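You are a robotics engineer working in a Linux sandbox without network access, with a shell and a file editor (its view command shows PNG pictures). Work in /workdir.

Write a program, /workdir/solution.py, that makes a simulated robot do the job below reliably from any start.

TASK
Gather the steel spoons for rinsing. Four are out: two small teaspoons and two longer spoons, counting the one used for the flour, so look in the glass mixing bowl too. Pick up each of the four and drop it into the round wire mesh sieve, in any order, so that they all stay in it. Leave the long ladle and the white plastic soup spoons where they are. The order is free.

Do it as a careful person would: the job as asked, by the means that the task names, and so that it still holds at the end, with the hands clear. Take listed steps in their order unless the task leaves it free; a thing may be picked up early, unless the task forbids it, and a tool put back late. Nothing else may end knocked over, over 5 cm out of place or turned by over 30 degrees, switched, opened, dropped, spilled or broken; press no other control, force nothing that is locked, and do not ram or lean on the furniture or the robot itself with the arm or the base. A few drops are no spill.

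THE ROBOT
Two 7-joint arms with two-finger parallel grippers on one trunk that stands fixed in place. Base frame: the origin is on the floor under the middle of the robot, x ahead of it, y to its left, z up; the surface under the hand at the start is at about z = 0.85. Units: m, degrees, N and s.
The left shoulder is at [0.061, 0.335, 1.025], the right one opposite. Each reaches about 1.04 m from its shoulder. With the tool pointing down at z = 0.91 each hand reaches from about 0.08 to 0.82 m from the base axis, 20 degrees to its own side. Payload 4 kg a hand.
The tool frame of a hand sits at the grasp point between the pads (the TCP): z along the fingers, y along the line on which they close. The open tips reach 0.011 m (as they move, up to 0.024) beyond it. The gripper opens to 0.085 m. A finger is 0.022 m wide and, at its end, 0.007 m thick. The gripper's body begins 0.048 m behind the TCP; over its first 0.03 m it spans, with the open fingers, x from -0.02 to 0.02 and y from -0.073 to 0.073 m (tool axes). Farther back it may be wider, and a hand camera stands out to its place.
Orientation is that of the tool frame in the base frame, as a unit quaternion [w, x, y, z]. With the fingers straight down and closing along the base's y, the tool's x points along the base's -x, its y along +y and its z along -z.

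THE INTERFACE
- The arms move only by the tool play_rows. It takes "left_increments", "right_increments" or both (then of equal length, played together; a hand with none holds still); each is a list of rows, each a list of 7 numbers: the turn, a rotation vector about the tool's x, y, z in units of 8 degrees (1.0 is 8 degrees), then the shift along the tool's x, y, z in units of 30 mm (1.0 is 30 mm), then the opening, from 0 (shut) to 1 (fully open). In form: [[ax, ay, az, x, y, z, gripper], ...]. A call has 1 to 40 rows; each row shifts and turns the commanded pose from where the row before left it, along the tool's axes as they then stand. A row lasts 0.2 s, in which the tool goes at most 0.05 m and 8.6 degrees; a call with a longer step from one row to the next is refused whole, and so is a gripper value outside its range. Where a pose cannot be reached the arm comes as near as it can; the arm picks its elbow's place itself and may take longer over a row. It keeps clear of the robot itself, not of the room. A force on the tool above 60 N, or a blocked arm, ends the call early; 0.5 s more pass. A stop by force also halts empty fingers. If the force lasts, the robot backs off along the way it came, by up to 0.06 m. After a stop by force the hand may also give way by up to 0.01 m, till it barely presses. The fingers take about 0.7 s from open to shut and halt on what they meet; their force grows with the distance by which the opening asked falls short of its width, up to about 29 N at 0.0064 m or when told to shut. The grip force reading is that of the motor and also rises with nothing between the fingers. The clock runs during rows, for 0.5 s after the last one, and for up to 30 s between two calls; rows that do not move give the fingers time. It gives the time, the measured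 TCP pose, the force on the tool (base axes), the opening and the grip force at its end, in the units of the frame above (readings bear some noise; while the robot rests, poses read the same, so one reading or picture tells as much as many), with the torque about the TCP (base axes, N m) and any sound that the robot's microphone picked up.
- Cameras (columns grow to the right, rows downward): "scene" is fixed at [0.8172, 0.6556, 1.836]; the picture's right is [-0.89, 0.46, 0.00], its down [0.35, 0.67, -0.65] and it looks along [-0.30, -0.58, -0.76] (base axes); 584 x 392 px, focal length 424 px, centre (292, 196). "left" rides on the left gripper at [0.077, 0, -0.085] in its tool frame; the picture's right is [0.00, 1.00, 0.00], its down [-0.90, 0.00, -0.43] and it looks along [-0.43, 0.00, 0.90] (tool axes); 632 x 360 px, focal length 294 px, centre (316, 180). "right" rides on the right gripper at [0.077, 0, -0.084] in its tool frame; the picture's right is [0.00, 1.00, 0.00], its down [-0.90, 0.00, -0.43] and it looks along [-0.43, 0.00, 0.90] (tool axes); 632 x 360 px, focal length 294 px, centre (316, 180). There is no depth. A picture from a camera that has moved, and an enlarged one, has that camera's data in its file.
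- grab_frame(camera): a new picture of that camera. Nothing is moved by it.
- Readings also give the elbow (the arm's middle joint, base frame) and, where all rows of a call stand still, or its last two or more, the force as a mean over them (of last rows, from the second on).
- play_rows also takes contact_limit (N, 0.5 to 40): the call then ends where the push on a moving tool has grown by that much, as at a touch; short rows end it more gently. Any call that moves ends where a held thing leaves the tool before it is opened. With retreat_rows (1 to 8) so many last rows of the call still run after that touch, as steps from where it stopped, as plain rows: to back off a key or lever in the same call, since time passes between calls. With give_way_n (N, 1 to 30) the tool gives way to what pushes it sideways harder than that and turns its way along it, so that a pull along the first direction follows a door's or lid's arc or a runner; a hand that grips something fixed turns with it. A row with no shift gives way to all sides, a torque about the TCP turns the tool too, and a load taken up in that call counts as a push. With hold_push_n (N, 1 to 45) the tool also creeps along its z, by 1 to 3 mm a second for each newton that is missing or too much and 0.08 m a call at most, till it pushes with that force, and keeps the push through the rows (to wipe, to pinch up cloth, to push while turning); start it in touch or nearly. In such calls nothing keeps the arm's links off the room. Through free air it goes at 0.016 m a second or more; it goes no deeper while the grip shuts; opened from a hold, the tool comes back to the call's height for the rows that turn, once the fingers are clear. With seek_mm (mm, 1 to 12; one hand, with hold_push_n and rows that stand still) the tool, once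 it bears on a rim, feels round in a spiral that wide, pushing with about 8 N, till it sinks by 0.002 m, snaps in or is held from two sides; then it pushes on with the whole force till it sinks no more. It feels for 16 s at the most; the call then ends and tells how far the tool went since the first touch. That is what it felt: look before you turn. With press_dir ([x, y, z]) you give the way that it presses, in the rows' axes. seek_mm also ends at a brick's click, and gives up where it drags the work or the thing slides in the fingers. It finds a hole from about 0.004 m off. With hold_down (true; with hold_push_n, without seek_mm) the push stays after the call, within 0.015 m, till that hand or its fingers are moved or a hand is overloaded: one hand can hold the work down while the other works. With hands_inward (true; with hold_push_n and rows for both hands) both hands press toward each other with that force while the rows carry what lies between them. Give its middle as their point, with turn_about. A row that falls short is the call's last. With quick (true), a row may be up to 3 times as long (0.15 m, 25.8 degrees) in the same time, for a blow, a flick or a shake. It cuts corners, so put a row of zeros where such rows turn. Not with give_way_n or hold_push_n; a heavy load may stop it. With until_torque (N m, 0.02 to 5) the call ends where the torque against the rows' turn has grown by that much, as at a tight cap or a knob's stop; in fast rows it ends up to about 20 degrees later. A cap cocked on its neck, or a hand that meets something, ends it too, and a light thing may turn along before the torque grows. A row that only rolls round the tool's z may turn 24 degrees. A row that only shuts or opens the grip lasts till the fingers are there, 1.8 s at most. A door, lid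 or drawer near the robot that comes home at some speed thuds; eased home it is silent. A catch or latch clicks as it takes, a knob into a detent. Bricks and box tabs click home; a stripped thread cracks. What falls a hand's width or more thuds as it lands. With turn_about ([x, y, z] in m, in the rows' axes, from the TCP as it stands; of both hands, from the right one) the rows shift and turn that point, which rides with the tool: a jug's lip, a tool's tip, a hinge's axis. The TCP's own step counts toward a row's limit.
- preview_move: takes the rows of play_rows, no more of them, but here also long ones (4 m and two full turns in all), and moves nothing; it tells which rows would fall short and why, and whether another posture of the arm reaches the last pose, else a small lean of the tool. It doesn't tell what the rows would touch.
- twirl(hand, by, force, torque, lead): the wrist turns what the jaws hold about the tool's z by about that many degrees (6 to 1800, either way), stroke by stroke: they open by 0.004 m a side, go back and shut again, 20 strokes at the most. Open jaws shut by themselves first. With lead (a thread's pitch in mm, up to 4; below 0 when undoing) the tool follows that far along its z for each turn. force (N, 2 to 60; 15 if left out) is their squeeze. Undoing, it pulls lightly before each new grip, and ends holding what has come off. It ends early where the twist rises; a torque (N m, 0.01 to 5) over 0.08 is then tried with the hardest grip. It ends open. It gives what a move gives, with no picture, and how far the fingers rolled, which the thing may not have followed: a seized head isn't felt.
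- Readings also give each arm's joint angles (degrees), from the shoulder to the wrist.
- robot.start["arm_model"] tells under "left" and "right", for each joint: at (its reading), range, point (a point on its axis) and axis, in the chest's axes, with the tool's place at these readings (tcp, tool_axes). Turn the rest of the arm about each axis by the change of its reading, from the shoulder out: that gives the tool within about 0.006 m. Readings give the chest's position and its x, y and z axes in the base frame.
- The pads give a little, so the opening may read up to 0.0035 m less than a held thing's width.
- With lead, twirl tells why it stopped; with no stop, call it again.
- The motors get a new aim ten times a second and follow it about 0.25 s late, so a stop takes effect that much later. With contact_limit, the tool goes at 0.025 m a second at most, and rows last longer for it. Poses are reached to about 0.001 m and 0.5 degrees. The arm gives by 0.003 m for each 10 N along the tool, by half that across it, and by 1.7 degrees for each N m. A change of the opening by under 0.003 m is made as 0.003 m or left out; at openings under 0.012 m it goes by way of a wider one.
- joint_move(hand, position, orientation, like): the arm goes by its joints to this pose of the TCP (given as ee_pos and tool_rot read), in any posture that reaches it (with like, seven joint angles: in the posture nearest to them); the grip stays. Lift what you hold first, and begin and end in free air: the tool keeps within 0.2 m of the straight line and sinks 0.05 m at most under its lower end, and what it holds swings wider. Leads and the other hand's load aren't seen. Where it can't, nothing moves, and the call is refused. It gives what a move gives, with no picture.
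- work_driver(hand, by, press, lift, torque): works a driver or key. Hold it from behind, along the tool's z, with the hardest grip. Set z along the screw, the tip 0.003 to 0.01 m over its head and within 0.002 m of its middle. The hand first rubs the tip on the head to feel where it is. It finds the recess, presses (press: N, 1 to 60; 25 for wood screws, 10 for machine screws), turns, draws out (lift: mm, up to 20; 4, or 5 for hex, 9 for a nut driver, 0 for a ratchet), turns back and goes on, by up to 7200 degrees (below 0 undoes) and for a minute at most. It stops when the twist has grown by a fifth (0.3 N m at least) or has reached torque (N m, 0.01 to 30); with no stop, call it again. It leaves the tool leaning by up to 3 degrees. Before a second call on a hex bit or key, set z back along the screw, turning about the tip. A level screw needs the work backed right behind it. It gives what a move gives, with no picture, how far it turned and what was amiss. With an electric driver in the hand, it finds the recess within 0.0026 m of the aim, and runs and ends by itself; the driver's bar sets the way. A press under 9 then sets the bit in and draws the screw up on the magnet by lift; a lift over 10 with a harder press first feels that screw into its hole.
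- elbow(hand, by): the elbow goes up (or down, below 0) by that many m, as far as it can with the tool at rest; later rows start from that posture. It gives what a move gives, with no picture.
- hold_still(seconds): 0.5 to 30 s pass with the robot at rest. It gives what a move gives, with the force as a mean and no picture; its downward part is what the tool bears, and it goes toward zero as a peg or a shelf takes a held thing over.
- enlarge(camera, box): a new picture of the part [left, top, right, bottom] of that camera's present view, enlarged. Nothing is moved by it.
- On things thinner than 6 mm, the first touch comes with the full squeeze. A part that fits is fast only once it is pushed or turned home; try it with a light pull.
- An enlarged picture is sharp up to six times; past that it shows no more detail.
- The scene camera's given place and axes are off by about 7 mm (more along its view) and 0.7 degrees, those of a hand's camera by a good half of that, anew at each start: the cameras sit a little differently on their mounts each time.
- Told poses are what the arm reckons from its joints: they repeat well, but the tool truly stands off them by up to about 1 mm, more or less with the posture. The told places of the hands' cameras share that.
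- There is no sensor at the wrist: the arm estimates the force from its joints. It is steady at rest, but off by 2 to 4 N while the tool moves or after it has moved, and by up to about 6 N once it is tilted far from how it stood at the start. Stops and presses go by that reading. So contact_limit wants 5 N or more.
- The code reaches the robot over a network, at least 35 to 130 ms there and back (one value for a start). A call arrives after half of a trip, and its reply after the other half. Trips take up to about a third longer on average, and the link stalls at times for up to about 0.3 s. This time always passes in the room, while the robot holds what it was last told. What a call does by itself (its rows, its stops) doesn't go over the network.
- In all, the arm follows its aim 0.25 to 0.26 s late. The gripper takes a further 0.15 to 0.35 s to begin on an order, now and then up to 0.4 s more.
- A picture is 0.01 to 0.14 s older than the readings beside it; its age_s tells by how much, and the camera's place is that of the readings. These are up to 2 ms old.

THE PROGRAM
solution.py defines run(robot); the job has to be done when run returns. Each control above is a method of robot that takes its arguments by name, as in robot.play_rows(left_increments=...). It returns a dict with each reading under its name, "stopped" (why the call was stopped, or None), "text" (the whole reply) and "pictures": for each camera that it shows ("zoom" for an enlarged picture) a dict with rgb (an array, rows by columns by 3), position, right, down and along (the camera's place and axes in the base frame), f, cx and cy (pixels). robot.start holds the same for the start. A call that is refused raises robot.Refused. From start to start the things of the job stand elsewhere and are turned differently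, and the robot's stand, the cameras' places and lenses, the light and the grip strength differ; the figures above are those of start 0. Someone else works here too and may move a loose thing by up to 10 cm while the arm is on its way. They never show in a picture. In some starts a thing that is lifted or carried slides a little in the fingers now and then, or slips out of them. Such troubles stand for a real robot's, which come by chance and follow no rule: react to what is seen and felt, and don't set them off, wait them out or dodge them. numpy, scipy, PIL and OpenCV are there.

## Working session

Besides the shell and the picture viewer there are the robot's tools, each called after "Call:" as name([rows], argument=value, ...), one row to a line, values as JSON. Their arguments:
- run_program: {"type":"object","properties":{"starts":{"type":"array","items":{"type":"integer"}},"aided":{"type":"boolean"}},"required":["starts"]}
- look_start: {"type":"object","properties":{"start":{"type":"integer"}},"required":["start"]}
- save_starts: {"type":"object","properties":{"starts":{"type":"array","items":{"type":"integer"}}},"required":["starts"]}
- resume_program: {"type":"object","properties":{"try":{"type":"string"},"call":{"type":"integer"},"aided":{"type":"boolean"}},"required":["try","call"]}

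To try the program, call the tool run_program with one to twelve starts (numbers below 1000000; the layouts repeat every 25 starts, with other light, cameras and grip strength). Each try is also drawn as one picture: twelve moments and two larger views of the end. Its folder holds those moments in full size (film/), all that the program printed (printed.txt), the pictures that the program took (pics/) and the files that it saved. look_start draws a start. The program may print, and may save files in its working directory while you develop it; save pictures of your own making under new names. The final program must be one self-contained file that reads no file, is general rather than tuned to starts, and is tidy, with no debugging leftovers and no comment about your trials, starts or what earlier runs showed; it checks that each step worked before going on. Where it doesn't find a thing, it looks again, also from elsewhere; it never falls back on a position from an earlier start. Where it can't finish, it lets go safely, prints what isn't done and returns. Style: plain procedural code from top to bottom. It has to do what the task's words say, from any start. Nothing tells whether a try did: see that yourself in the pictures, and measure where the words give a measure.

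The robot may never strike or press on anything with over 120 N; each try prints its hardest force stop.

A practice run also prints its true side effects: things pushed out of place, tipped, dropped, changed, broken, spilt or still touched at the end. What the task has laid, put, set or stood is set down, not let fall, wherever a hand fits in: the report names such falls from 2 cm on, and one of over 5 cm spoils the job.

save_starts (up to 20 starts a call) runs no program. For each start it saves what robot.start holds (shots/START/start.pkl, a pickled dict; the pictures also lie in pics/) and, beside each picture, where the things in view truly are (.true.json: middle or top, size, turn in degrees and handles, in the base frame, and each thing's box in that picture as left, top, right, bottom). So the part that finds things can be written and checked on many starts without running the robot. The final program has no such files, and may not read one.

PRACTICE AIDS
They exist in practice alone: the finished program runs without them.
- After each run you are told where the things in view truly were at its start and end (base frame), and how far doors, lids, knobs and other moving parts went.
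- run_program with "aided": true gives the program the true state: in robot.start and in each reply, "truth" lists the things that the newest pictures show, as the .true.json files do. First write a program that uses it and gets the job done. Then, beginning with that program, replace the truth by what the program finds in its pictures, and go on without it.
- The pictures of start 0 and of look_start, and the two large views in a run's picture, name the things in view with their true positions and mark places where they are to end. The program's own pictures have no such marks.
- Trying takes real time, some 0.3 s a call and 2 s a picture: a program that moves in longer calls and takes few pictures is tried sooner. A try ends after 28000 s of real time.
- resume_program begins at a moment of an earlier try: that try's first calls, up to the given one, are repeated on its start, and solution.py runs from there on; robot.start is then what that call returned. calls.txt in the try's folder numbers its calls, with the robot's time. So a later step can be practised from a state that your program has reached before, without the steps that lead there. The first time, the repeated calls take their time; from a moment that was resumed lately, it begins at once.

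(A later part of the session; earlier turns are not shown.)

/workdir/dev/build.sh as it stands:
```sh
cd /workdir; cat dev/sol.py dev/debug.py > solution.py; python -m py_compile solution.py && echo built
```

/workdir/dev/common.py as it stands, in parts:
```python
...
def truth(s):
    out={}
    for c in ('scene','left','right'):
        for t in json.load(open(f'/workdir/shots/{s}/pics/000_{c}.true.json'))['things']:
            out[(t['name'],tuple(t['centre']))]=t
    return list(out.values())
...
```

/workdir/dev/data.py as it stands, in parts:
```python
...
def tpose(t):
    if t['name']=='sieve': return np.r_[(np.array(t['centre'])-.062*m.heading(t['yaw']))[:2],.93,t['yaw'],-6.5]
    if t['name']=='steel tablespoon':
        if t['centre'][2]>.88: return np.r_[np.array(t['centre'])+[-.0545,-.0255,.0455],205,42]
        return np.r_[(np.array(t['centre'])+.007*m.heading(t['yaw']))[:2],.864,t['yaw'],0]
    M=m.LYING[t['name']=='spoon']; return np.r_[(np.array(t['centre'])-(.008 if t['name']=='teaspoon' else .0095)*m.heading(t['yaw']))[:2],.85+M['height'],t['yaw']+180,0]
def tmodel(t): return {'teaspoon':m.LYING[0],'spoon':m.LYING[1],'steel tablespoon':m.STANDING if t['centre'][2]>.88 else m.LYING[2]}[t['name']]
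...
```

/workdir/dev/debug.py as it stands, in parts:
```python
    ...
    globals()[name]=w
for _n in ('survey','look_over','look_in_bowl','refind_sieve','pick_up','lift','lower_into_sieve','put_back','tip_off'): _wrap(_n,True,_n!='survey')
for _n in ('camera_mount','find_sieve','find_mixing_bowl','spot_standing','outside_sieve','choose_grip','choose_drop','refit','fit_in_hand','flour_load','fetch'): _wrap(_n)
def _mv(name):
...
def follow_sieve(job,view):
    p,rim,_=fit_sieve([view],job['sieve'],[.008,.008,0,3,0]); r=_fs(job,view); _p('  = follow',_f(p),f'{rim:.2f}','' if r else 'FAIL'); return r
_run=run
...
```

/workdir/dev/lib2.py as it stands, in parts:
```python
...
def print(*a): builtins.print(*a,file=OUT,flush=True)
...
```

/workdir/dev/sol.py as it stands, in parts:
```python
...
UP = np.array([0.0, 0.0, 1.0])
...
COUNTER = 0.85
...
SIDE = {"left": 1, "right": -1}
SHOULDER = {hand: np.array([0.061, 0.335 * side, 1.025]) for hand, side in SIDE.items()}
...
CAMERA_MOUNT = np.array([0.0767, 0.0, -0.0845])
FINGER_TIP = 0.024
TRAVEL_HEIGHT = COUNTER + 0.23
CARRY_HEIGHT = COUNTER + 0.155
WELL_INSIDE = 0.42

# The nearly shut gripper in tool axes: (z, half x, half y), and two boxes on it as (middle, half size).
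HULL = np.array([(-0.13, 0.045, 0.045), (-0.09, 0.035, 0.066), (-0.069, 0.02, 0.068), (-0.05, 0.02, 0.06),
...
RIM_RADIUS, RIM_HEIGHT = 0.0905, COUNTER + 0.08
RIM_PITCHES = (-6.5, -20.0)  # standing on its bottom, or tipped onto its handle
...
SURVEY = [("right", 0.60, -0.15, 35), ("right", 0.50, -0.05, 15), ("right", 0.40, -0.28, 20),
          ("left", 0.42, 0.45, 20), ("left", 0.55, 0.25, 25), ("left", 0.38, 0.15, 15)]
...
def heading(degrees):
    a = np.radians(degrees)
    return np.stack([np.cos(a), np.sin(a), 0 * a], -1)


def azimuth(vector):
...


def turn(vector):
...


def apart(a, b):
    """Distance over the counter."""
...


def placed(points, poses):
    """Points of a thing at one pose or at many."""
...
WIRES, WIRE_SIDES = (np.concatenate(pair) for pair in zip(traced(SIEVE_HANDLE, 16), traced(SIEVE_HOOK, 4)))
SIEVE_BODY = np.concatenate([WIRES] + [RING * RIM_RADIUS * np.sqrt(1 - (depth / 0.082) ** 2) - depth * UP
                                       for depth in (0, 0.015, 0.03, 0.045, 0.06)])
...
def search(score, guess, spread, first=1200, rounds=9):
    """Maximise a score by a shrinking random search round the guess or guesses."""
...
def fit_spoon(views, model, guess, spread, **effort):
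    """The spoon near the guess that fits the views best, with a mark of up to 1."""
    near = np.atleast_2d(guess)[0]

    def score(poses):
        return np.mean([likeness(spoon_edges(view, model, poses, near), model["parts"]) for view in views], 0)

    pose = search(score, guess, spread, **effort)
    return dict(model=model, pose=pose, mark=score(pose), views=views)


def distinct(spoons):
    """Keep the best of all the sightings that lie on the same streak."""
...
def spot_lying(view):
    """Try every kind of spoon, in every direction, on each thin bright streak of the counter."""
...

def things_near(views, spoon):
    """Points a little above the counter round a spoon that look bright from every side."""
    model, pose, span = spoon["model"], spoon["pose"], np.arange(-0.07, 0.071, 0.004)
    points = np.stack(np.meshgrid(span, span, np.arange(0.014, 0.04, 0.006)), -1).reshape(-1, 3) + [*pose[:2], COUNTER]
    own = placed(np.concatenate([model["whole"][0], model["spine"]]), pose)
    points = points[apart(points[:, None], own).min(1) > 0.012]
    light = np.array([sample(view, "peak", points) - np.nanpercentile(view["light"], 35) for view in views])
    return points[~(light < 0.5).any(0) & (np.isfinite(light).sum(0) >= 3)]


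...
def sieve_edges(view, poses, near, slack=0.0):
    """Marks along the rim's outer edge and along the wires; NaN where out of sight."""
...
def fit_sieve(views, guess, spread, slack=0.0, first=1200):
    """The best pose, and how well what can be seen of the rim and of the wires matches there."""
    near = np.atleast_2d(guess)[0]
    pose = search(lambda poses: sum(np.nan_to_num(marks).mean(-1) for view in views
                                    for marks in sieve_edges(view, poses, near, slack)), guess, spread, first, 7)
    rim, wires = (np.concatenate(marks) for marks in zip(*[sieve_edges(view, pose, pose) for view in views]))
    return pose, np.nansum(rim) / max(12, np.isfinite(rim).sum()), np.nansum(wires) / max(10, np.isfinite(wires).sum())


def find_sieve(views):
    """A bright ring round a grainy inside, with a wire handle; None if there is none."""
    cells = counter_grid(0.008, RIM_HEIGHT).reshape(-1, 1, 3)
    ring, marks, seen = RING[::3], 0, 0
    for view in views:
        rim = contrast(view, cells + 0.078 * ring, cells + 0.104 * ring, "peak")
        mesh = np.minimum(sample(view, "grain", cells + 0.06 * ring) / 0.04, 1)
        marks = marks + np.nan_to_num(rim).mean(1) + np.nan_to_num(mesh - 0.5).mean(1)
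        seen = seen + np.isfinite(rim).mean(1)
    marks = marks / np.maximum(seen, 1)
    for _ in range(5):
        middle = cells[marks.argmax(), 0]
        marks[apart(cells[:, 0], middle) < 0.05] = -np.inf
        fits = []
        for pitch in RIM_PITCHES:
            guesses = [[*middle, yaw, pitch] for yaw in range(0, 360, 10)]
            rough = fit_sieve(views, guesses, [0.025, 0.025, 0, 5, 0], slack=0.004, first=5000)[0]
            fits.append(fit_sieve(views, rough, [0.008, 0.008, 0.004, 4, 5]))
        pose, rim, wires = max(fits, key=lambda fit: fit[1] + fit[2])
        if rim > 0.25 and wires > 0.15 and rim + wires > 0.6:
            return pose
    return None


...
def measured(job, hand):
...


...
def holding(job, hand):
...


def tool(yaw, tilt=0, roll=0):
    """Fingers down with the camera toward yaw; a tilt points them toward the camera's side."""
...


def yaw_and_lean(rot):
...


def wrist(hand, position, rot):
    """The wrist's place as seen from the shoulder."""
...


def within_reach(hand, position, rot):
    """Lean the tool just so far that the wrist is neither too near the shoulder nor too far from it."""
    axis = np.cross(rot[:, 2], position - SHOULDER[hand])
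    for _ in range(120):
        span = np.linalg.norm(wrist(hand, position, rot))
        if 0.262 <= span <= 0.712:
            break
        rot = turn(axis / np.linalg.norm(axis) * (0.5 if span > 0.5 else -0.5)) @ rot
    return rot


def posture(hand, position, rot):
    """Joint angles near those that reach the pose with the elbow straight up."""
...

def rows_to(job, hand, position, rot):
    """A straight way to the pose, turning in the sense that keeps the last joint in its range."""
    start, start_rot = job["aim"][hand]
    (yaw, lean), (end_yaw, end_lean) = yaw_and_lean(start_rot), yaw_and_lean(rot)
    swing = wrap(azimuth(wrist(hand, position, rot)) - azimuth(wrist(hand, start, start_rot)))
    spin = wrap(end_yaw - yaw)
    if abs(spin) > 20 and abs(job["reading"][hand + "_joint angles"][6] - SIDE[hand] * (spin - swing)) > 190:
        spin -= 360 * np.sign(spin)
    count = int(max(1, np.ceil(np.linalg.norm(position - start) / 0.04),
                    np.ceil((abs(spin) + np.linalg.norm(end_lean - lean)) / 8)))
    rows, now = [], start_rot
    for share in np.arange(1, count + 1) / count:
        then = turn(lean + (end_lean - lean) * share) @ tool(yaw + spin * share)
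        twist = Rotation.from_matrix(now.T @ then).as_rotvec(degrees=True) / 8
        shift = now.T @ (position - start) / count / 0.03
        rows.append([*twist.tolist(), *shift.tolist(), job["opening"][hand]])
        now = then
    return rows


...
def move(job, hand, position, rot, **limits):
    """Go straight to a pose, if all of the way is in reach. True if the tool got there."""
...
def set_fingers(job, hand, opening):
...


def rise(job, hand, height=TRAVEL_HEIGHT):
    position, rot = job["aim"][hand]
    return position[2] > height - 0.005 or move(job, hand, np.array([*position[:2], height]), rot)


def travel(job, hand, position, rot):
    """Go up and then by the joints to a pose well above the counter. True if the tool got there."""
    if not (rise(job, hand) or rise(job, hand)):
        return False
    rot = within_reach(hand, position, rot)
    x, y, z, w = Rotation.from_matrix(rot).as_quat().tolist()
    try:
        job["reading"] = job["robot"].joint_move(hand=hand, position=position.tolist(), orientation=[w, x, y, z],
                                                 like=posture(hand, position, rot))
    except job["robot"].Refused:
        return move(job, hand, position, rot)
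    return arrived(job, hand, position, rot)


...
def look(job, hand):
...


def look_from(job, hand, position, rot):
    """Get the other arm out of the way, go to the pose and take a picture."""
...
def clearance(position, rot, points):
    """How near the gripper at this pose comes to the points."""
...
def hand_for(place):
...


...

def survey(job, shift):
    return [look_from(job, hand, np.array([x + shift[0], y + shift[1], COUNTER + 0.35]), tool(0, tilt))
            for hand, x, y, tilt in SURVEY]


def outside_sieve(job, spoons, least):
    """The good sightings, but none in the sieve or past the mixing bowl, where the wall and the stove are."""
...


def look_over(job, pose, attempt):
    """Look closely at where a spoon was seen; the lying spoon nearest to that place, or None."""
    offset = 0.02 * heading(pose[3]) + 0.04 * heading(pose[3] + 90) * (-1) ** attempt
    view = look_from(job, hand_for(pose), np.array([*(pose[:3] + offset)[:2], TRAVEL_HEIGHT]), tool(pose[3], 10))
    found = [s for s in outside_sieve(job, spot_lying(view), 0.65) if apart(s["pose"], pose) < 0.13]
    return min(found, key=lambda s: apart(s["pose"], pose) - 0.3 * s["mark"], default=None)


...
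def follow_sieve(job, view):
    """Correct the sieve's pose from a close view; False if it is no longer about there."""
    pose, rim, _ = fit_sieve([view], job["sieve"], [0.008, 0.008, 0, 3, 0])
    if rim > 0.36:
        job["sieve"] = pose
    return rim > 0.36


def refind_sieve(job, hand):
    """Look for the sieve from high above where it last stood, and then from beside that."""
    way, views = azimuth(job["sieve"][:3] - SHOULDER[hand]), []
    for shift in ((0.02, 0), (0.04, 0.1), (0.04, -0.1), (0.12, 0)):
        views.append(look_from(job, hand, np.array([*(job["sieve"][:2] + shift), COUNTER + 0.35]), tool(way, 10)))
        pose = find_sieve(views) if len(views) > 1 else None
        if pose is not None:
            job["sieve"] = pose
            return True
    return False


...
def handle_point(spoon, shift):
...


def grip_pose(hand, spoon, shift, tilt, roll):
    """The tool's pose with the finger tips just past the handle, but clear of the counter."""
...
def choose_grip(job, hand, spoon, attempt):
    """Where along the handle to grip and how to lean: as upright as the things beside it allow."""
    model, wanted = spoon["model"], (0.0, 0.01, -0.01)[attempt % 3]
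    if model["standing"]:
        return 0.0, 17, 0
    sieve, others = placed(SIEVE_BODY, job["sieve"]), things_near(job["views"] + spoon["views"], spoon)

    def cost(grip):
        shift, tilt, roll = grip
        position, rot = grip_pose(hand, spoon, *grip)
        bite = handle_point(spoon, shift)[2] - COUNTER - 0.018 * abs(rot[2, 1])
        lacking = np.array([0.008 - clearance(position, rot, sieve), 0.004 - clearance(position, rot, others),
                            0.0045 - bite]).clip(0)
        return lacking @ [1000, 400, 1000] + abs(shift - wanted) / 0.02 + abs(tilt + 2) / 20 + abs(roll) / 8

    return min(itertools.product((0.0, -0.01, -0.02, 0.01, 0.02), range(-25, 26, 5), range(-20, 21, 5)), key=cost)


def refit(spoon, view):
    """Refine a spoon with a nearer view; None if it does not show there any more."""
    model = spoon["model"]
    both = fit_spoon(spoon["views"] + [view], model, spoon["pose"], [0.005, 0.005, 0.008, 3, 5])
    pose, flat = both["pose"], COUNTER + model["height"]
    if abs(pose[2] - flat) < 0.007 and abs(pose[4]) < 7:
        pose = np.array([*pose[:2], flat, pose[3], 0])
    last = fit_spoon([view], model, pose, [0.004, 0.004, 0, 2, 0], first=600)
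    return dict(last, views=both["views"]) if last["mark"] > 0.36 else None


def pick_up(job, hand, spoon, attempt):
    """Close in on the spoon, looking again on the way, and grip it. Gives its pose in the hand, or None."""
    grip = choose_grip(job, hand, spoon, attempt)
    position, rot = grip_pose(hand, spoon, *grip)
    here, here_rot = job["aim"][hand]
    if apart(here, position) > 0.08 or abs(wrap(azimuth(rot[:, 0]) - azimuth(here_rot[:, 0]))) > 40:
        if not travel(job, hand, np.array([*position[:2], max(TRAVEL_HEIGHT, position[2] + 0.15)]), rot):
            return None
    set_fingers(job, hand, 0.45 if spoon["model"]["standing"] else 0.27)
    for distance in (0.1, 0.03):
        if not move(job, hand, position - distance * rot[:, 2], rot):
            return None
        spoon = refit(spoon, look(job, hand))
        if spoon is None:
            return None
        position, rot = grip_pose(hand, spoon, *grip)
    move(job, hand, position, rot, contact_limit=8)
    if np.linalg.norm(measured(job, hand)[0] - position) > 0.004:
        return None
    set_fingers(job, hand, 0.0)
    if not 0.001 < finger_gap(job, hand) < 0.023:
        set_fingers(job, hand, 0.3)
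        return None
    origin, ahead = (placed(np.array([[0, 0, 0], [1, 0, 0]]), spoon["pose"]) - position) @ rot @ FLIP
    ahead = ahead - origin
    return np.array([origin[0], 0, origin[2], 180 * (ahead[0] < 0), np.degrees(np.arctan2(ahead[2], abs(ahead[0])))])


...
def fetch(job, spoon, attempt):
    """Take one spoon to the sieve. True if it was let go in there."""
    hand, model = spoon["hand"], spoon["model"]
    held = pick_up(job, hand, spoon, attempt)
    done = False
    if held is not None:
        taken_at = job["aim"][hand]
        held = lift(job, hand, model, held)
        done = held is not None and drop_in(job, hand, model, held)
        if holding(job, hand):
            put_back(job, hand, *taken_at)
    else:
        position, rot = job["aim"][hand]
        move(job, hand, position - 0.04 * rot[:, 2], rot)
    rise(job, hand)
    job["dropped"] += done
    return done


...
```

View /workdir/out/a.png

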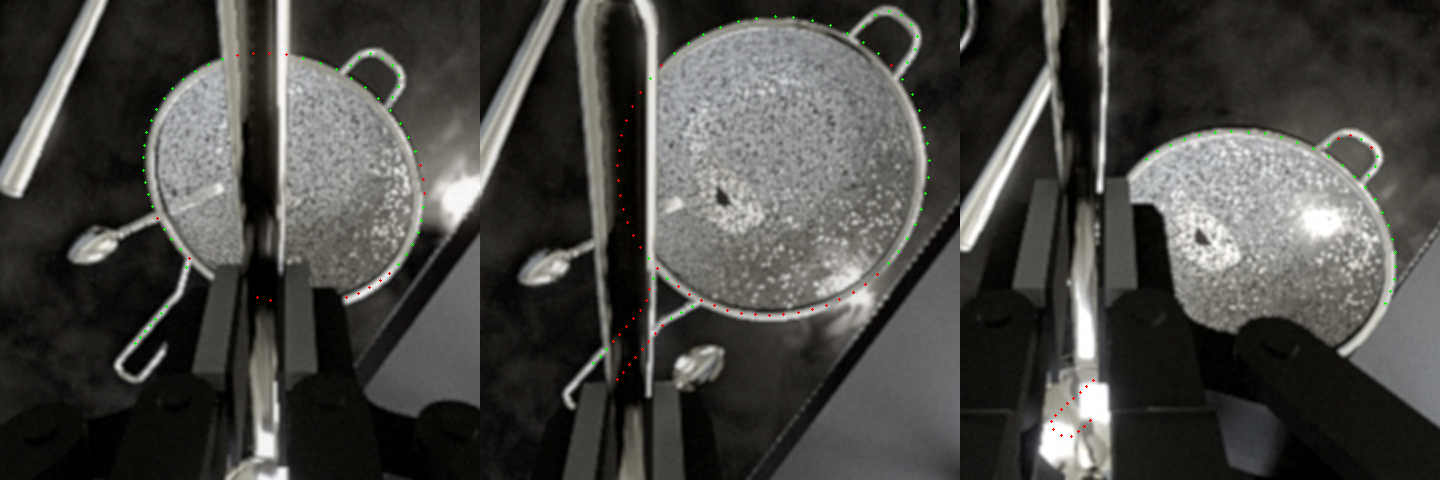

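```bash
cd /workdir/dev && cp sol.py sol_v2.py && python - <<'EOF'
s=open('sol.py').read()
def rep(a,b):
    global s
    assert s.count(a)==1,(s.count(a),a)
    s=s.replace(a,b)
rep('''    """The best pose, and how well what can be seen of the rim and of the wires matches there."""
    near = np.atleast_2d(guess)[0]
    pose = search(lambda poses: sum(np.nan_to_num(marks).mean(-1) for view in views
                                    for marks in sieve_edges(view, poses, near, slack)), guess, spread, first, 7)
    rim, wires = (np.concatenate(marks) for marks in zip(*[sieve_edges(view, pose, pose) for view in views]))
    return pose, np.nansum(rim) / max(12, np.isfinite(rim).sum()), np.nansum(wires) / max(10, np.isfinite(wires).sum())
''','''    near = np.atleast_2d(guess)[0]
    return search(lambda poses: sum(np.nan_to_num(marks).mean(-1) for view in views
                                    for marks in sieve_edges(view, poses, near, slack)), guess, spread, first, 7)


def sieve_match(views, poses):
    """How well what can be seen of the rim and of the wires matches, given a pose for each view."""
    rim, wires = map(np.concatenate, zip(*[sieve_edges(view, pose, pose) for view, pose in zip(views, poses)]))
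    return np.nansum(rim) / max(12, np.isfinite(rim).sum()), np.nansum(wires) / max(10, np.isfinite(wires).sum())
''')
rep('''        fits = []
        for pitch in RIM_PITCHES:
            guesses = [[*middle, yaw, pitch] for yaw in range(0, 360, 10)]
            rough = fit_sieve(views, guesses, [0.025, 0.025, 0, 5, 0], slack=0.004, first=5000)[0]
            fits.append(fit_sieve(views, rough, [0.008, 0.008, 0.004, 4, 5]))
        pose, rim, wires = max(fits, key=lambda fit: fit[1] + fit[2])
        if rim > 0.25 and wires > 0.15 and rim + wires > 0.6:
            return pose
''','''        fits = []
        for pitch in RIM_PITCHES:
            guesses = [[*middle, yaw, pitch] for yaw in range(0, 360, 10)]
            rough = fit_sieve(views, guesses, [0.025, 0.025, 0, 5, 0], slack=0.004, first=5000)
            fits.append(fit_sieve(views, rough, [0.008, 0.008, 0.004, 4, 5]))
        pose = max(fits, key=lambda fit: sum(sieve_match(views, [fit] * len(views))))
        rim, wires = sieve_match(views, [fit_sieve([view], pose, [0.006, 0.006, 0, 2, 0], first=500) for view in views])
        if rim > 0.2 and wires > 0.25 and rim + wires > 0.65:
            return pose
''')
rep('''    pose, rim, _ = fit_sieve([view], job["sieve"], [0.008, 0.008, 0, 3, 0])
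    if rim > 0.36:
        job["sieve"] = pose
    return rim > 0.36
''','''    pose = fit_sieve([view], job["sieve"], [0.008, 0.008, 0, 3, 0])
    there = sieve_match([view], [pose])[0] > 0.36
    if there:
        job["sieve"] = pose
    return there
''')
rep('''    """Look for the sieve from high above where it last stood, and then from beside that."""
    way, views = azimuth(job["sieve"][:3] - SHOULDER[hand]), []
    for shift in ((0.02, 0), (0.04, 0.1), (0.04, -0.1), (0.12, 0)):
        views.append(look_from(job, hand, np.array([*(job["sieve"][:2] + shift), COUNTER + 0.35]), tool(way, 10)))
''','''    """Look for the sieve from high above and round the place where it last stood."""
    way, views = azimuth(job["sieve"][:3] - SHOULDER[hand]), []
    for ahead, aside in ((-0.02, 0.1), (-0.02, -0.1), (0.06, 0), (-0.09, 0)):
        place = job["sieve"][:3] + ahead * heading(way) + aside * heading(way + 90)
        views.append(look_from(job, hand, np.array([*place[:2], COUNTER + 0.35]), tool(way, 10)))
''')
# reach
rep('''def within_reach(hand, position, rot):
    """Lean the tool just so far that the wrist is neither too near the shoulder nor too far from it."""
    axis = np.cross(rot[:, 2], position - SHOULDER[hand])
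    for _ in range(120):
        span = np.linalg.norm(wrist(hand, position, rot))
        if 0.262 <= span <= 0.712:
            break
        rot = turn(axis / np.linalg.norm(axis) * (0.5 if span > 0.5 else -0.5)) @ rot
    return rot


''','')
rep('''def rows_to(job''','''def within_reach(hand, position, rot):
    """Lean the tool just so far that the wrist is not too near the shoulder, too far from it or too much bent."""
    axis = np.cross(rot[:, 2], position - SHOULDER[hand])
    for _ in range(120):
        span = np.linalg.norm(wrist(hand, position, rot))
        if 0.262 <= span <= 0.712 and posture(hand, position, rot)[5] < 113:
            break
        rot = turn(axis / np.linalg.norm(axis) * (0.5 if span > 0.262 else -0.5)) @ rot
    return rot


def rows_to(job''')
rep('''    position, rot = job["aim"][hand]
    return position[2] > height - 0.005 or move(job, hand, np.array([*position[:2], height]), rot)
''','''    """Go straight up; if that fails, try again while turning the tool upright."""
    for share in (1, 0.5, 0):
        position, rot = job["aim"][hand]
        yaw, lean = yaw_and_lean(rot)
        if position[2] > height - 0.005 or move(job, hand, np.array([*position[:2], height]),
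                                                turn(share * lean) @ tool(yaw)):
            return True
    return False
''')
rep('''    if not (rise(job, hand) or rise(job, hand)):''','''    if not rise(job, hand):''')
rep('''    travel(job, hand, position, rot)
    if not holding(job, hand):
        set_fingers(job, hand, 1.0)
''','''    travel(job, hand, position, rot)
    if not holding(job, hand) and job["aim"][hand][0][2] > CARRY_HEIGHT:
        set_fingers(job, hand, 1.0)
''')
open('sol.py','w').write(s)
d=open('debug.py').read()
d=d.replace("p,rim,_=fit_sieve([view],job['sieve'],[.008,.008,0,3,0]); r=","p=fit_sieve([view],job['sieve'],[.008,.008,0,3,0]); rim=sieve_match([view],[p])[0]; r=")
open('debug.py','w').write(d)
EOF
cat x2.py | head -60; grep -nE "FAIL|FORCED" ../runs/013_start83/trace.txt | cut -c1-220 | head -12; head -5 ../runs/013_start83/calls.txt; wc -l ../runs/013_start8[03]/calls.txt ../runs/013_start75/calls.txt
```

```text
def load_of(job, hand, view, model, held):
    view = dict(view, position=FLIP @ job["mount"][hand], axes=FLIP @ measured(job, hand)[1].T @ view["axes"])
    edge = model["whole"][0]
    edge = edge[edge[:, 0] < edge[:, 0].min() + 0.05]
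    inside = np.concatenate([edge * [1, k, 1] for k in (0.15, 0.45, 0.75)])
    y = sample(view, "yellow", placed(inside, held))
    return np.isfinite(y).mean(), [(y > t).sum() / max(1, np.isfinite(y).sum()) for t in (0.1, 0.15, 0.2)]

def run(robot):
    job = dict(robot=robot, reading=robot.start, aim={}, opening={"right": 0.0}, mount={"right": np.array(MOUNT)}, sieve=None, handles=[], dropped=0)
    hand = "right"
    job["aim"][hand] = measured(job, hand)
    held = np.array([0, 0, -0.014, 180, 60.0]); model = STANDING
    bowl = np.array([0.902, -0.231, 0.87])
    print(load_of(job, hand, look(job, hand), model, held))
    tip = FLIP @ placed(model["spine"][:1], held)[0]
    p, R = job["aim"][hand]
    print("tip", p + R @ tip)
    way = azimuth(bowl - SHOULDER[hand])
    yaw, lean = yaw_and_lean(R)
    target = bowl + 0.05 * UP
    end_yaw = way + 165 * np.sign(wrap(yaw - way)); end_lean = yaw_and_lean(tool(way, 50))[1]
    for share in (0, 0.25, 0.5, 0.75, 1, 0.75, 0.5, 0.25, 0):
        rot = turn(lean + (end_lean - lean) * share) @ tool(yaw + (end_yaw - yaw) * share)
        ok = move(job, hand, target - rot @ tip, rot)
        print(share, ok, (target - rot @ tip).round(3), job["reading"]["right_joint angles"], load_of(job, hand, look(job, hand), model, held))
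    _pk.dump(_LOG, open("log.pkl", "wb"))
49:!! FORCED SLIP at [0.5226 0.1091 1.0284]
124:!! FORCED SLIP at [0.3708 0.0896 1.0355]
156:!! FORCED SLIP at [0.3450 0.3882 1.0306]
259:    l move [0.4633 0.0040 1.0800] -48 w 0.0258 t 253.1  FAIL at [0.4631 0.0042 0.9157] None [36, 56, -2, 47, -3, 104, 11] [0.0, 0.1, -0.2]
262:    l move [0.4633 0.0040 1.0800] -48 w 0.0258 t 253.1  FAIL at [0.4631 0.0042 0.9157] None [36, 56, -2, 47, -3, 104, 11] [0.0, 0.1, -0.2]
263:    l move [0.4633 0.0040 1.0800] -48 w 0.0258 t 253.1  FAIL at [0.4631 0.0042 0.9157] None [36, 56, -2, 47, -3, 104, 11] [0.0, 0.1, -0.2]
264:    l travel [0.4040 -0.0122 1.0800] -50 w 0.0258 t 253.1  FAIL at [0.4631 0.0042 0.9157] None [36, 56, -2, 47, -3, 104, 11] [0.0, 0.1, -0.2]
283:    l move [0.4659 0.0053 1.0800] -47 w 0.0258 t 265.3  FAIL at [0.4658 0.0055 0.9159] None [33, 57, -4, 45, -5, 106, 12] [1.2, -0.6, -1.1]
286:    l move [0.4659 0.0053 1.0800] -47 w 0.0258 t 265.3  FAIL at [0.4658 0.0055 0.9159] None [33, 57, -4, 45, -5, 106, 12] [1.2, -0.6, -1.1]
287:    l move [0.4659 0.0053 1.0800] -47 w 0.0258 t 265.3  FAIL at [0.4658 0.0055 0.9159] None [33, 57, -4, 45, -5, 106, 12] [1.2, -0.6, -1.1]
288:    l travel [0.4650 0.0395 1.0800] -50 w 0.0258 t 265.3  FAIL at [0.4658 0.0055 0.9159] None [33, 57, -4, 45, -5, 106, 12] [1.2, -0.6, -1.1]
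307:    l move [0.4623 0.0021 1.0800] -48 w 0.0258 t 277.8  FAIL at [0.4627 0.0026 0.9156] None [36, 56, -3, 46, -2, 104, 10] [0.6, -0.5, -0.2]
1 9.1 s joint_move
2 18.5 s joint_move
3 18.5 s grab_frame
4 20.9 s joint_move
5 20.9 s grab_frame
  235 ../runs/013_start80/calls.txt
  435 ../runs/013_start83/calls.txt
  311 ../runs/013_start75/calls.txt
  981 total
```

```bash
cd /workdir/dev && cat > t39.py <<'EOF'
from data import *
from sol import *
# how near do the spoons lie to the sieve at the start, in each layout
import glob
for d in sorted(glob.glob('/workdir/shots/*'),key=lambda p:int(os.path.basename(p))):
    s=int(os.path.basename(d))
    if s>24: continue
    T=truth(s); S=[t for t in T if t['name']=='sieve']
    if not S: continue
    c=tpose(S[0]); body=placed(SIEVE_BODY,c); o=[]
    for t in T:
        if t['name'] in ('teaspoon','spoon'):
            P=placed(tmodel(t)['whole'][0],tpose(t)); o.append((t['name'][:3],int(1e3*(apart(P,c).min()-RIM_RADIUS)),int(1e3*apart(P[:,None],placed(WIRES,c)).min())))
    print(s,c[[0,1,3]].round(2),o)
EOF
python t39.py
```

```text
0 [  0.36  -0.2  106.  ] [('tea', 285, 142), ('tea', 251, 223), ('spo', 409, 301)]
1 [ 0.37 -0.15 95.  ] [('tea', 185, 42), ('tea', 228, 198), ('spo', 403, 261)]
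2 [ 4.3e-01  1.0e-02 -9.0e+01] [('tea', 61, 45), ('tea', 71, 116), ('spo', 195, 179)]
3 [ 0.37 -0.14 89.  ] [('tea', 303, 160), ('tea', 198, 130), ('spo', 517, 379)]
4 [ 3.3e-01  1.0e-02 -9.0e+01] [('tea', 254, 236), ('tea', 71, 116), ('spo', 119, 104)]
5 [ 0.28 -0.27 98.  ] [('tea', 316, 181), ('tea', 320, 203), ('spo', 519, 380)]
6 [ 3.5e-01 -3.0e-02 -8.1e+01] [('tea', 193, 178), ('tea', 161, 214), ('spo', 388, 371)]
7 [  0.31  -0.13 113.  ] [('tea', 188, 58), ('tea', 190, 222), ('spo', 367, 246)]
8 [ 3.3e-01  1.0e-02 -9.0e+01] [('tea', 61, 45), ('tea', 71, 116), ('spo', 242, 235)]
9 [ 3.3e-01 -4.0e-02 -9.0e+01] [('tea', 61, 45), ('tea', 71, 116), ('spo', 203, 189)]
10 [ 0.36 -0.24 96.  ] [('tea', 285, 143), ('tea', 286, 203), ('spo', 541, 398)]
11 [ 0.35 -0.33 95.  ] [('tea', 364, 225), ('tea', 249, 117), ('spo', 643, 506)]
12 [ 3.1e-01  2.0e-02 -9.8e+01] [('tea', 241, 223), ('tea', 82, 121), ('spo', 163, 146)]
13 [ 3.1e-01 -3.0e-02 -8.1e+01] [('tea', 75, 59), ('tea', 155, 208), ('spo', 241, 225)]
14 [ 3.1e-01 -5.0e-02 -8.4e+01] [('tea', 46, 28), ('tea', 135, 196), ('spo', 258, 253)]
15 [ 0.32 -0.23 73.  ] [('tea', 301, 195), ('tea', 212, 71), ('spo', 623, 486)]
16 [ 3.3e-01 -7.0e-02  8.4e+01] [('tea', 217, 113), ('tea', 133, 157), ('spo', 345, 217)]
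17 [ 3.3e-01  1.0e-02 -9.0e+01] [('tea', 61, 45), ('tea', 71, 116), ('spo', 173, 159)]
18 [  0.37  -0.17 106.  ] [('tea', 314, 181), ('tea', 216, 199), ('spo', 486, 364)]
19 [ 0.4  -0.13 80.  ] [('tea', 402, 265), ('tea', 239, 127), ('spo', 449, 306)]
20 [  0.38  -0.11 -90.  ] [('tea', 185, 168), ('tea', 159, 162), ('spo', 358, 340)]
21 [ 3.2e-01  3.0e-02 -9.6e+01] [('tea', 108, 95), ('tea', 140, 171), ('spo', 273, 258)]
22 [ 0.44 -0.28 97.  ] [('tea', 349, 214), ('tea', 317, 216), ('spo', 414, 271)]
23 [ 4.3e-01  6.0e-02 -9.0e+01] [('tea', 56, 38), ('tea', 104, 146), ('spo', 261, 243)]
24 [  0.39  -0.14 106.  ] [('tea', 181, 94), ('tea', 174, 209), ('spo', 453, 311)]
```

```bash
cd /workdir/dev && python - <<'EOF'
s=open('sol.py').read()
def rep(a,b):
    global s
    assert s.count(a)==1,(s.count(a),a)
    s=s.replace(a,b)
rep('''def things_near(views, spoon):
    """Points a little above the counter round a spoon that look bright from every side."""
    model, pose, span = spoon["model"], spoon["pose"], np.arange(-0.07, 0.071, 0.004)
''','''def things_near(views, spoon, reach):
    """Points a little above the counter round a spoon that look bright from every side."""
    model, pose, span = spoon["model"], spoon["pose"], np.linspace(-reach, reach, 36)
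''')
rep('''things_near(job["views"] + spoon["views"], spoon)
''','''things_near(job["views"] + spoon["views"], spoon, 0.07)
''')
rep('''def survey(job, shift):
    return [look_from(job, hand, np.array([x + shift[0], y + shift[1], COUNTER + 0.35]), tool(0, tilt))
            for hand, x, y, tilt in SURVEY]
''','''def look_under_rim(job, hand, place):
    """Take a picture of a place beside the sieve from farther out, so that the rim does not hide it."""
    way, offset = azimuth(place[:3] - SHOULDER[hand]), 0.11 * heading(azimuth(place[:3] - job["sieve"][:3]))
    rot = tool(way, 18 - np.degrees(np.arctan2(offset @ heading(way), 0.35)))
    return look_from(job, hand, np.array([*(place[:3] + offset - rot @ CAMERA_MOUNT)[:2], TRAVEL_HEIGHT]), rot)


def survey(job, shift):
    """Pictures of all the counter, and from round the sieve if that is known."""
    views = [look_from(job, hand, np.array([x + shift[0], y + shift[1], COUNTER + 0.35]), tool(0, tilt))
             for hand, x, y, tilt in SURVEY]
    if job["sieve"] is not None:
        views += [look_under_rim(job, hand, job["sieve"][:3] + 0.1 * heading(way))
                  for hand, way in (("left", 125), ("left", 45), ("right", -35), ("right", -125))]
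    return views
''')
rep('''    offset = 0.02 * heading(pose[3]) + 0.04 * heading(pose[3] + 90) * (-1) ** attempt
    view = look_from(job, hand_for(pose), np.array([*(pose[:3] + offset)[:2], TRAVEL_HEIGHT]), tool(pose[3], 10))
    found = [s for s in outside_sieve(job, spot_lying(view), 0.65) if apart(s["pose"], pose) < 0.13]
''','''    hand, offset = hand_for(pose), 0.02 * heading(pose[3]) + 0.04 * heading(pose[3] + 90) * (-1) ** attempt
    if apart(pose, job["sieve"]) < 0.16:
        view = look_under_rim(job, hand, pose)
    else:
        view = look_from(job, hand, np.array([*(pose[:3] + offset)[:2], TRAVEL_HEIGHT]), tool(pose[3], 10))
    if apart(pose, job["sieve"]) < 0.22 and not follow_sieve(job, view):
        refind_sieve(job, hand)
    found = [s for s in outside_sieve(job, spot_lying(view), 0.65) if apart(s["pose"], pose) < 0.13]
''')
rep('''def refit(spoon, view):''','''def hemmed_in(job, hand, spoon, grip):
    """True if the sieve stands over the spoon or leaves no room for the grip."""
    sieve, outline = placed(SIEVE_BODY, job["sieve"]), placed(spoon["model"]["whole"][0], spoon["pose"])
    return apart(outline[:, None], sieve).min() < 0.008 or clearance(*grip_pose(hand, spoon, *grip), sieve) < 0.004


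def draw_pose(hand, spoon, shift, way, tilt):
    """The tool's pose with the lower edge of the shut fingers just above the spoon, leaning the way it will draw."""
    point = handle_point(spoon, shift) + 0.003 * UP
    rot = within_reach(hand, point, tool(way + 180, tilt))
    return point - rot @ [-0.011, 0, FINGER_TIP], rot


def choose_draw(job, hand, spoon):
    """Where to put the finger tips on a spoon, which way to draw it and how to lean."""
    model = spoon["model"]
    sieve, outline = placed(SIEVE_BODY, job["sieve"]), placed(model["whole"][0], spoon["pose"])[::4]
    others = things_near(job["views"] + spoon["views"], spoon, 0.14)
    others = others[apart(others[:, None], sieve).min(1) > 0.02]

    def cost(draw):
        shift, way, tilt = draw
        (position, rot), step = draw_pose(hand, spoon, *draw), DRAW_LENGTH * heading(way)
        gaps = [min(clearance(position + share * step, rot, points) for share in (0, 0.5, 1))
                for points in (sieve, others)]
        rooms = [apart(outline[:, None] + step, points).min(initial=1.0) for points in (sieve, others)]
        outward = min(outline[:, 0].min(), WELL_INSIDE - 0.07) - outline[:, 0].min() - step[0]
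        lacking = np.array([0.007 - gaps[0], 0.004 - gaps[1], 0.06 - rooms[0], 0.015 - rooms[1], outward]).clip(0)
        return lacking @ [1000, 300, 100, 100, 300] + tilt / 30 + 5 * (abs(posture(hand, position, rot)[6]) > 160)

    tip, end = model["spine"][[0, -1], 0]
    return min(itertools.product((tip + 0.025, 0.015, end - 0.02), range(0, 360, 15), (15, 30, 45)), key=cost)


def draw_out(job, hand, spoon):
    """Rest the finger tips on a spoon and draw it over the counter, away from the sieve."""
    draw = choose_draw(job, hand, spoon)
    position, rot = draw_pose(hand, spoon, *draw)
    if not travel(job, hand, np.array([*(position - 0.12 * rot[:, 2])[:2], TRAVEL_HEIGHT]), rot):
        return
    set_fingers(job, hand, 0.0)
    if not (move(job, hand, position - 0.12 * rot[:, 2], rot) and move(job, hand, position - 0.05 * rot[:, 2], rot)):
        return
    spoon = refit(spoon, look(job, hand))
    if spoon is None:
        return
    position, rot = draw_pose(hand, spoon, *draw)
    if move(job, hand, position, rot, contact_limit=8):
        press = dict(hold_push_n=8, press_dir=(-UP @ rot).tolist())
        move(job, hand, position, rot, **press)
        move(job, hand, job["aim"][hand][0] + DRAW_LENGTH * heading(draw[1]), rot, **press)


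def refit(spoon, view):''')
rep('''def pick_up(job, hand, spoon, attempt):
    """Close in on the spoon, looking again on the way, and grip it. Gives its pose in the hand, or None."""
    grip = choose_grip(job, hand, spoon, attempt)
''','''def pick_up(job, hand, spoon, grip):
    """Close in on the spoon, looking again on the way, and grip it. Gives its pose in the hand, or None."""
''')
rep('''    held = pick_up(job, hand, spoon, attempt)
    done = False
''','''    grip, held, done = choose_grip(job, hand, spoon, attempt), None, False
    if hemmed_in(job, hand, spoon, grip):
        draw_out(job, hand, spoon)
    else:
        held = pick_up(job, hand, spoon, grip)
''')
rep('''WELL_INSIDE = 0.42
''','''WELL_INSIDE = 0.42
DRAW_LENGTH = 0.07
''')
open('sol.py','w').write(s)
d=open('debug.py').read()
d=d.replace("'put_back','tip_off')","'put_back','tip_off','draw_out')").replace("'choose_drop',","'choose_drop','choose_draw','hemmed_in',")
open('debug.py','w').write(d)
EOF
cat > resume.py <<'EOF'

# ======== practice harness: begin from a resumed moment
_begin=begin
def begin(robot):
    class R:
        pass
    job=dict(robot=robot,reading=robot.start,aim={},opening={h:0.3 for h in SIDE})
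    for h in SIDE:
        job['aim'][h]=measured(job,h); rise(job,h); set_fingers(job,h,1.0)
    st=dict(job['reading']); st['pictures']={h:robot.grab_frame(camera=h)['pictures'][h] for h in SIDE}
    r=R(); r.start=st; j=_begin(r); j['robot']=robot; j['dropped']=3
    return j
EOF
for r in 75 80 83; do echo == $r; grep -nE "^> |fetch|FORCED" ../runs/013_start$r/trace.txt | cut -c1-70 | awk '{printf "%s; ", $0}' | cut -c1-1500; echo; tail -3 ../runs/013_start$r/calls.txt; done
```

```text
== 75
3:> survey; 27:> look_over; 33:> pick_up; 45:> lift; 53:> lower_into_sieve; 55:!! FORCED SLIP at [0.3701 -0.1563 1.0625]; 58:  = fetch False; 59:> look_over; 65:> look_over; 71:> pick_up; 83:> lift; 91:> lower_into_sieve; 107:  = fetch True; 108:> look_over; 114:> pick_up; 126:> lift; 134:> lower_into_sieve; 150:  = fetch True; 151:> look_in_bowl; 162:> pick_up; 174:> lift; 184:> lower_into_sieve; 186:!! FORCED SLIP at [0.4073 -0.2339 1.1100]; 188:  = fetch False; 189:> look_in_bowl; 199:> survey; 222:> look_over; 229:> pick_up; 241:> lift; 245:!! FORCED SLIP at [0.5185 -0.1122 1.0294]; 248:  = fetch False; 249:> look_over; 255:> pick_up; 267:> lift; 275:> lower_into_sieve; 291:  = fetch True; 292:> look_over; 298:> pick_up; 313:  = fetch False; 314:> look_over; 320:> look_in_bowl; 330:> survey; 353:> look_in_bowl; 364:> survey; 386:> survey; 410:> look_over; 417:> look_over; 423:> pick_up; 438:  = fetch False; 439:> look_over; 445:> look_over; 451:> look_over; 458:> look_over; 464:> look_in_bowl; 475:> survey; 

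309 523.9 s grab_frame
310 525.6 s joint_move
311 525.7 s grab_frame
== 80
3:> survey; 26:> survey; 49:> survey; 72:> survey; 95:> survey; 119:> look_over; 125:> pick_up; 137:> lift; 145:> lower_into_sieve; 147:!! FORCED SLIP at [0.3091 -0.1424 1.0533]; 150:  = fetch False; 151:> look_over; 157:> pick_up; 170:> lift; 174:!! FORCED SLIP at [0.4201 0.1837 1.0292]; 177:  = fetch False; 178:> look_over; 184:> pick_up; 196:> lift; 204:> lower_into_sieve; 206:!! FORCED SLIP at [0.2683 -0.2481 1.0557]; 209:  = fetch False; 210:> look_over; 216:> look_over; 222:> pick_up; 234:> lift; 242:> lower_into_sieve; 249:> refind_sieve; 256:> lower_into_sieve; 272:  = fetch True; 273:> look_in_bowl; 284:> pick_up; 296:> lift; 306:> lower_into_sieve; 313:> refind_sieve; 320:> lower_into_sieve; 336:  = fetch True; 337:> survey; 

233 364.1 s grab_frame
234 366.1 s joint_move
235 366.1 s grab_frame
== 83
3:> survey; 27:> look_over; 33:> pick_up; 45:> lift; 49:!! FORCED SLIP at [0.5226 0.1091 1.0284]; 52:  = fetch False; 53:> look_over; 59:> pick_up; 71:> lift; 79:> lower_into_sieve; 95:  = fetch True; 96:> look_over; 102:> pick_up; 114:> lift; 122:> lower_into_sieve; 124:!! FORCED SLIP at [0.3708 0.0896 1.0355]; 127:  = fetch False; 128:> look_over; 134:> look_over; 140:> pick_up; 152:> lift; 156:!! FORCED SLIP at [0.3450 0.3882 1.0306]; 159:  = fetch False; 160:> look_over; 166:> look_in_bowl; 177:> pick_up; 189:> lift; 199:> lower_into_sieve; 215:  = fetch True; 216:> survey; 239:> look_over; 245:> pick_up; 260:  = fetch False; 261:> look_over; 269:> pick_up; 284:  = fetch False; 285:> look_over; 293:> pick_up; 308:  = fetch False; 309:> look_over; 317:> look_in_bowl; 334:> survey; 373:> survey; 411:> survey; 449:> look_over; 457:> pick_up; 472:  = fetch False; 473:> look_over; 481:> pick_up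; 496:  = fetch False; 497:> look_over; 505:> pick_up; 520:  = fetch False; 521:> look_in_bowl; 538:> survey; 578:> look_over; 586:> pick_up; 601:  = fetch False; 602:> look_over; 610:> pick_up; 625:  = fetch False; 626:> look_over; 634:> pick_up; 649:  = fetch False; 650:> look_in_bowl; 

433 441.6 s joint_move
434 441.7 s grab_frame
435 442.3 s preview_move
```

```bash
cd /workdir && cat dev/sol.py dev/debug.py dev/resume.py > solution.py && python -m py_compile solution.py && echo ok
```

```text
ok
```

Call:
resume_program(try="013_start83", call=434, aided=true)

```text
start 83: the program ran to its end; ended at 697 s after 152 calls; force stops 0; side effects: none; picture: runs/014_start83/film.png
truly, at the start (base frame, m): teaspoon middle [0.34, 0.17, 0.857], turned 0.0 degrees; sieve middle [0.33, -0.05, 0.896], turned -90.0 degrees; teaspoon middle [0.53, 0.11, 0.857], turned 0.0 degrees; spoon middle [0.224, 0.394, 0.859], turned 62.0 degrees; steel tablespoon middle [0.768, -0.217, 0.905], turned -152.0 degrees; ladle middle [0.5, -0.15, 0.894], turned -86.0 degrees; chopped coriander bowl middle [0.605, -0.14, 0.868], turned -90.0 degrees; chopped green chilli bowl middle [0.595, -0.045, 0.868], turned -90.0 degrees; spice box lid middle [0.545, 0.26, 0.857], turned -90.0 degrees; chopped onion bowl middle [0.6, 0.05, 0.868], turned -90.0 degrees; kitchen scale tare button middle [0.482, 0.45, 0.869], slid to -0.0 (shut 0.0, open 0.002); measuring jug middle [0.615, -0.365, 0.922], turned -125.0 degrees; kitchen scale middle [0.565, 0.51, 0.859], turned -87.0 degrees; glass mixing bowl middle [0.802, -0.181, 0.89], turned -90.0 degrees; cumin seed cup middle [0.703, 0.274, 0.868], turned -90.0 degrees; top brown cabinet drawer middle [0.472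, 0.35, 0.728], slid to 0.0 (shut 0.0, open 0.575)
truly, at the end (base frame, m): teaspoon middle [0.42, 0.038, 0.857], turned 128.0 degrees; sieve middle [0.33, -0.05, 0.896], turned -90.0 degrees; teaspoon middle [0.356, -0.01, 0.895], turned -179.0 degrees; spoon middle [0.399, 0.004, 0.919], turned 162.0 degrees; steel tablespoon middle [0.287, 0.009, 0.903], turned -162.0 degrees; measuring jug middle [0.615, -0.365, 0.922], turned -125.0 degrees; ladle middle [0.5, -0.15, 0.894], turned -86.0 degrees; glass mixing bowl middle [0.802, -0.181, 0.89], turned -90.0 degrees; chopped coriander bowl middle [0.605, -0.14, 0.868], turned -90.0 degrees; skimmer middle [0.831, -0.57, 1.237], turned -175.0 degrees; chopped green chilli bowl middle [0.595, -0.045, 0.868], turned -90.0 degrees; used soup spoon middle [0.829, -0.017, 0.869], turned 24.0 degrees; steel kadai pan middle [0.645, -0.69, 1.036], turned -65.0 degrees; chopped onion bowl middle [0.6, 0.05, 0.868], turned -90.0 degrees; turner middle [0.83, -0.67, 1.246], turned 180.0 degrees; small steel plate middle [0.802, 0.024, 0.86], turned -90.0 degrees
truly, parts that move: kitchen scale tare button slides from 0 (shut) to 2 (open) mm: -0 at the start, -0 to -0 on the way, -0 at the end; top brown cabinet drawer slides from 0 (shut) to 575 (open) mm: 0 at the start, 0 to 0 on the way, 0 at the end; small burner knob turns from 0 (shut) to 170 (open) degrees: 0 at the start, 0 to 0 on the way, 0 at the end; big burner knob turns from 0 (shut) to 170 (open) degrees: 0 at the start, 0 to 0 on the way, 0 at the end
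All four spoons were dropped into the sieve, and none is left outside it.
```

```bash
cd /workdir && grep -vE "set_fingers 1.000|^    look [0-9]+$" runs/014_start83/trace.txt | grep -vE "travel .* t [0-9.]+  *$" | python3 -c "
import sys,re
for l in sys.stdin:
    l=re.sub(r'(spo|ste|sie)\[[^\]]*\]\S*\s?','',l.rstrip()); print(l[:200])" | head -90
```

```text
    l move [0.4656 0.0050 1.0800] -48 w 0.0258 t 443.3
  = camera_mount [0.0794 -0.0029 -0.0943]
  = camera_mount [0.0772 -0.0011 -0.0783]
> survey
  = find_sieve [0.3224 0.0090 0.9279 268.5 -9.7]
  = find_mixing_bowl [0.7920 -0.1740 0.8700]
  = outside_sieve (<teaspoon [0.4195 0.0245 0.8593 308.3 0.0] 0.99>, <long spoon [0.2991 0.3625 0.8628 231.8 0.0] 0.73>)
> look_over
    look 6 tea[0.418, 0.037, 0.857]128/3 tea[0.354, -0.009, 0.896]-178/42 
  = follow [0.3217 0.0121 0.9279 267.1 -9.7] 0.18 FAIL
> refind_sieve
    look 7 tea[0.418, 0.037, 0.857]128/3 tea[0.354, -0.009, 0.896]-178/42 
    look 8 tea[0.418, 0.037, 0.857]128/3 tea[0.354, -0.009, 0.896]-178/42 
  = find_sieve [0.3231 0.0122 0.9309 269.8 -6.5]
  = refind_sieve True
  = outside_sieve (<teaspoon [0.4208 0.0302 0.8593 308.5 0.0] 0.97>)
  = look_over <teaspoon [0.4208 0.0302 0.8593 308.5 0.0] 0.97>
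  = choose_grip (0.020, -25, -15)
  = hemmed_in True
> draw_out
  = choose_draw (0.015, 15, 30)
    l set_fingers 0.000  w 0.0 t 506.4
    l move [0.4905 0.0346 0.9893] -165 w 0.0 t 507.7
    l move [0.4567 0.0256 0.9287] -165 w 0.0 t 508.7
    look 9 tea[0.418, 0.037, 0.857]128/3 tea[0.354, -0.009, 0.896]-178/42 
  = refit <teaspoon [0.4227 0.0309 0.8593 307.4 0.0] 0.75>
    l move [0.4343 0.0196 0.8854] -165 w 0.0 t 511.5
    l move [0.4343 0.0196 0.8854] -165 w 0.0 t 512.2
    l move [0.5019 0.0377 0.8854] -165 w 0.0 t 513.2  FAIL at [0.5017 0.0382 0.8800] None [19, 57, -11, 54, -10, 92, 140] [1.1, -0.8, -0.3]
  = draw_out None
    l move [0.5211 0.0434 0.9146] -165 w 0.0 t 514.0
    l move [0.5211 0.0434 1.0800] -165 w 0.0 t 515.6
  = fetch False
> look_over
    look 10 tea[0.42, 0.038, 0.857]128/18 tea[0.354, -0.009, 0.896]-178/42 
  = follow [0.3238 0.0125 0.9309 269.9 -6.5] 0.60
  = outside_sieve (<teaspoon [0.4237 0.0305 0.8593 306.3 0.0] 0.82>)
  = look_over <teaspoon [0.4237 0.0305 0.8593 306.3 0.0] 0.82>
  = choose_grip (0.020, -25, -15)
  = hemmed_in True
> draw_out
  = choose_draw (0.015, 15, 30)
    l set_fingers 0.000  w 0.0 t 535.6
    l move [0.4930 0.0346 0.9893] -165 w 0.0 t 536.9
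    l move [0.4592 0.0255 0.9287] -165 w 0.0 t 537.9
    look 11 tea[0.42, 0.038, 0.857]128/18 tea[0.354, -0.009, 0.896]-178/42 
  = refit <teaspoon [0.4254 0.0318 0.8593 307.4 0.0] 0.74>
    l move [0.4369 0.0205 0.8854] -165 w 0.0 t 540.6
    l move [0.4369 0.0205 0.8854] -165 w 0.0 t 541.4
    l move [0.5045 0.0386 0.8854] -165 w 0.0 t 542.4
  = draw_out None
    l move [0.5239 0.0438 0.9200] -165 w 0.0 t 543.4
    l move [0.5239 0.0438 1.0800] -165 w 0.0 t 545.1
  = fetch False
> look_over
    look 12 tea[0.42, 0.038, 0.857]128/18 tea[0.354, -0.009, 0.896]-178/42 
  = follow [0.3238 0.0120 0.9309 269.8 -6.5] 0.64
  = outside_sieve (<teaspoon [0.4237 0.0303 0.8593 306.3 0.0] 0.82>)
  = look_over <teaspoon [0.4237 0.0303 0.8593 306.3 0.0] 0.82>
  = choose_grip (0.020, -25, -15)
  = hemmed_in True
> draw_out
  = choose_draw (0.015, 15, 30)
    l set_fingers 0.000  w 0.0 t 565.2
    l move [0.4929 0.0343 0.9893] -165 w 0.0 t 566.4
    l move [0.4591 0.0253 0.9287] -165 w 0.0 t 567.4
    look 13 tea[0.42, 0.038, 0.857]128/18 tea[0.354, -0.009, 0.896]-178/42 
  = refit <teaspoon [0.4254 0.0317 0.8593 307.3 0.0] 0.74>
    l move [0.4369 0.0204 0.8854] -165 w 0.0 t 570.1
    l move [0.4369 0.0204 0.8854] -165 w 0.0 t 570.9
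    l move [0.5045 0.0385 0.8854] -165 w 0.0 t 571.9
  = draw_out None
    l move [0.5239 0.0437 0.9200] -165 w 0.0 t 572.8
    l move [0.5239 0.0437 1.0800] -165 w 0.0 t 574.4  FAIL at [0.5241 0.0440 1.0750] None [16, 46, -13, 37, -13, 110, 133] [2.1, -1.4, 1.4]
    l move [0.5241 0.0440 1.0800] -163 w 0.0 t 575.4
  = fetch False
> look_over
    look 14 tea[0.42, 0.038, 0.857]128/18 tea[0.354, -0.009, 0.896]-178/42 
  = outside_sieve (<long spoon [0.3039 0.3679 0.8628 231.8 0.0] 0.94>)
  = look_over <long spoon [0.3039 0.3679 0.8628 231.8 0.0] 0.94>
  = choose_grip (0.000, 0, 0)
  = hemmed_in False
> pick_up
    l set_fingers 0.270  w 0.0232 t 583.2
    l move [0.3039 0.3679 0.9768] -128 w 0.0232 t 584.5
    look 15 tea[0.42, 0.038, 0.857]128/18 tea[0.354, -0.009, 0.896]-178/42 
  = refit <long spoon [0.3037 0.3660 0.8628 232.0 0.0] 0.70>
    l move [0.3037 0.3660 0.9068] -128 w 0.0232 t 585.7
    look 16 tea[0.42, 0.038, 0.857]128/18 tea[0.354, -0.009, 0.896]-178/42 
  = refit <long spoon [0.3028 0.3644 0.8628 231.6 0.0] 0.65>
```

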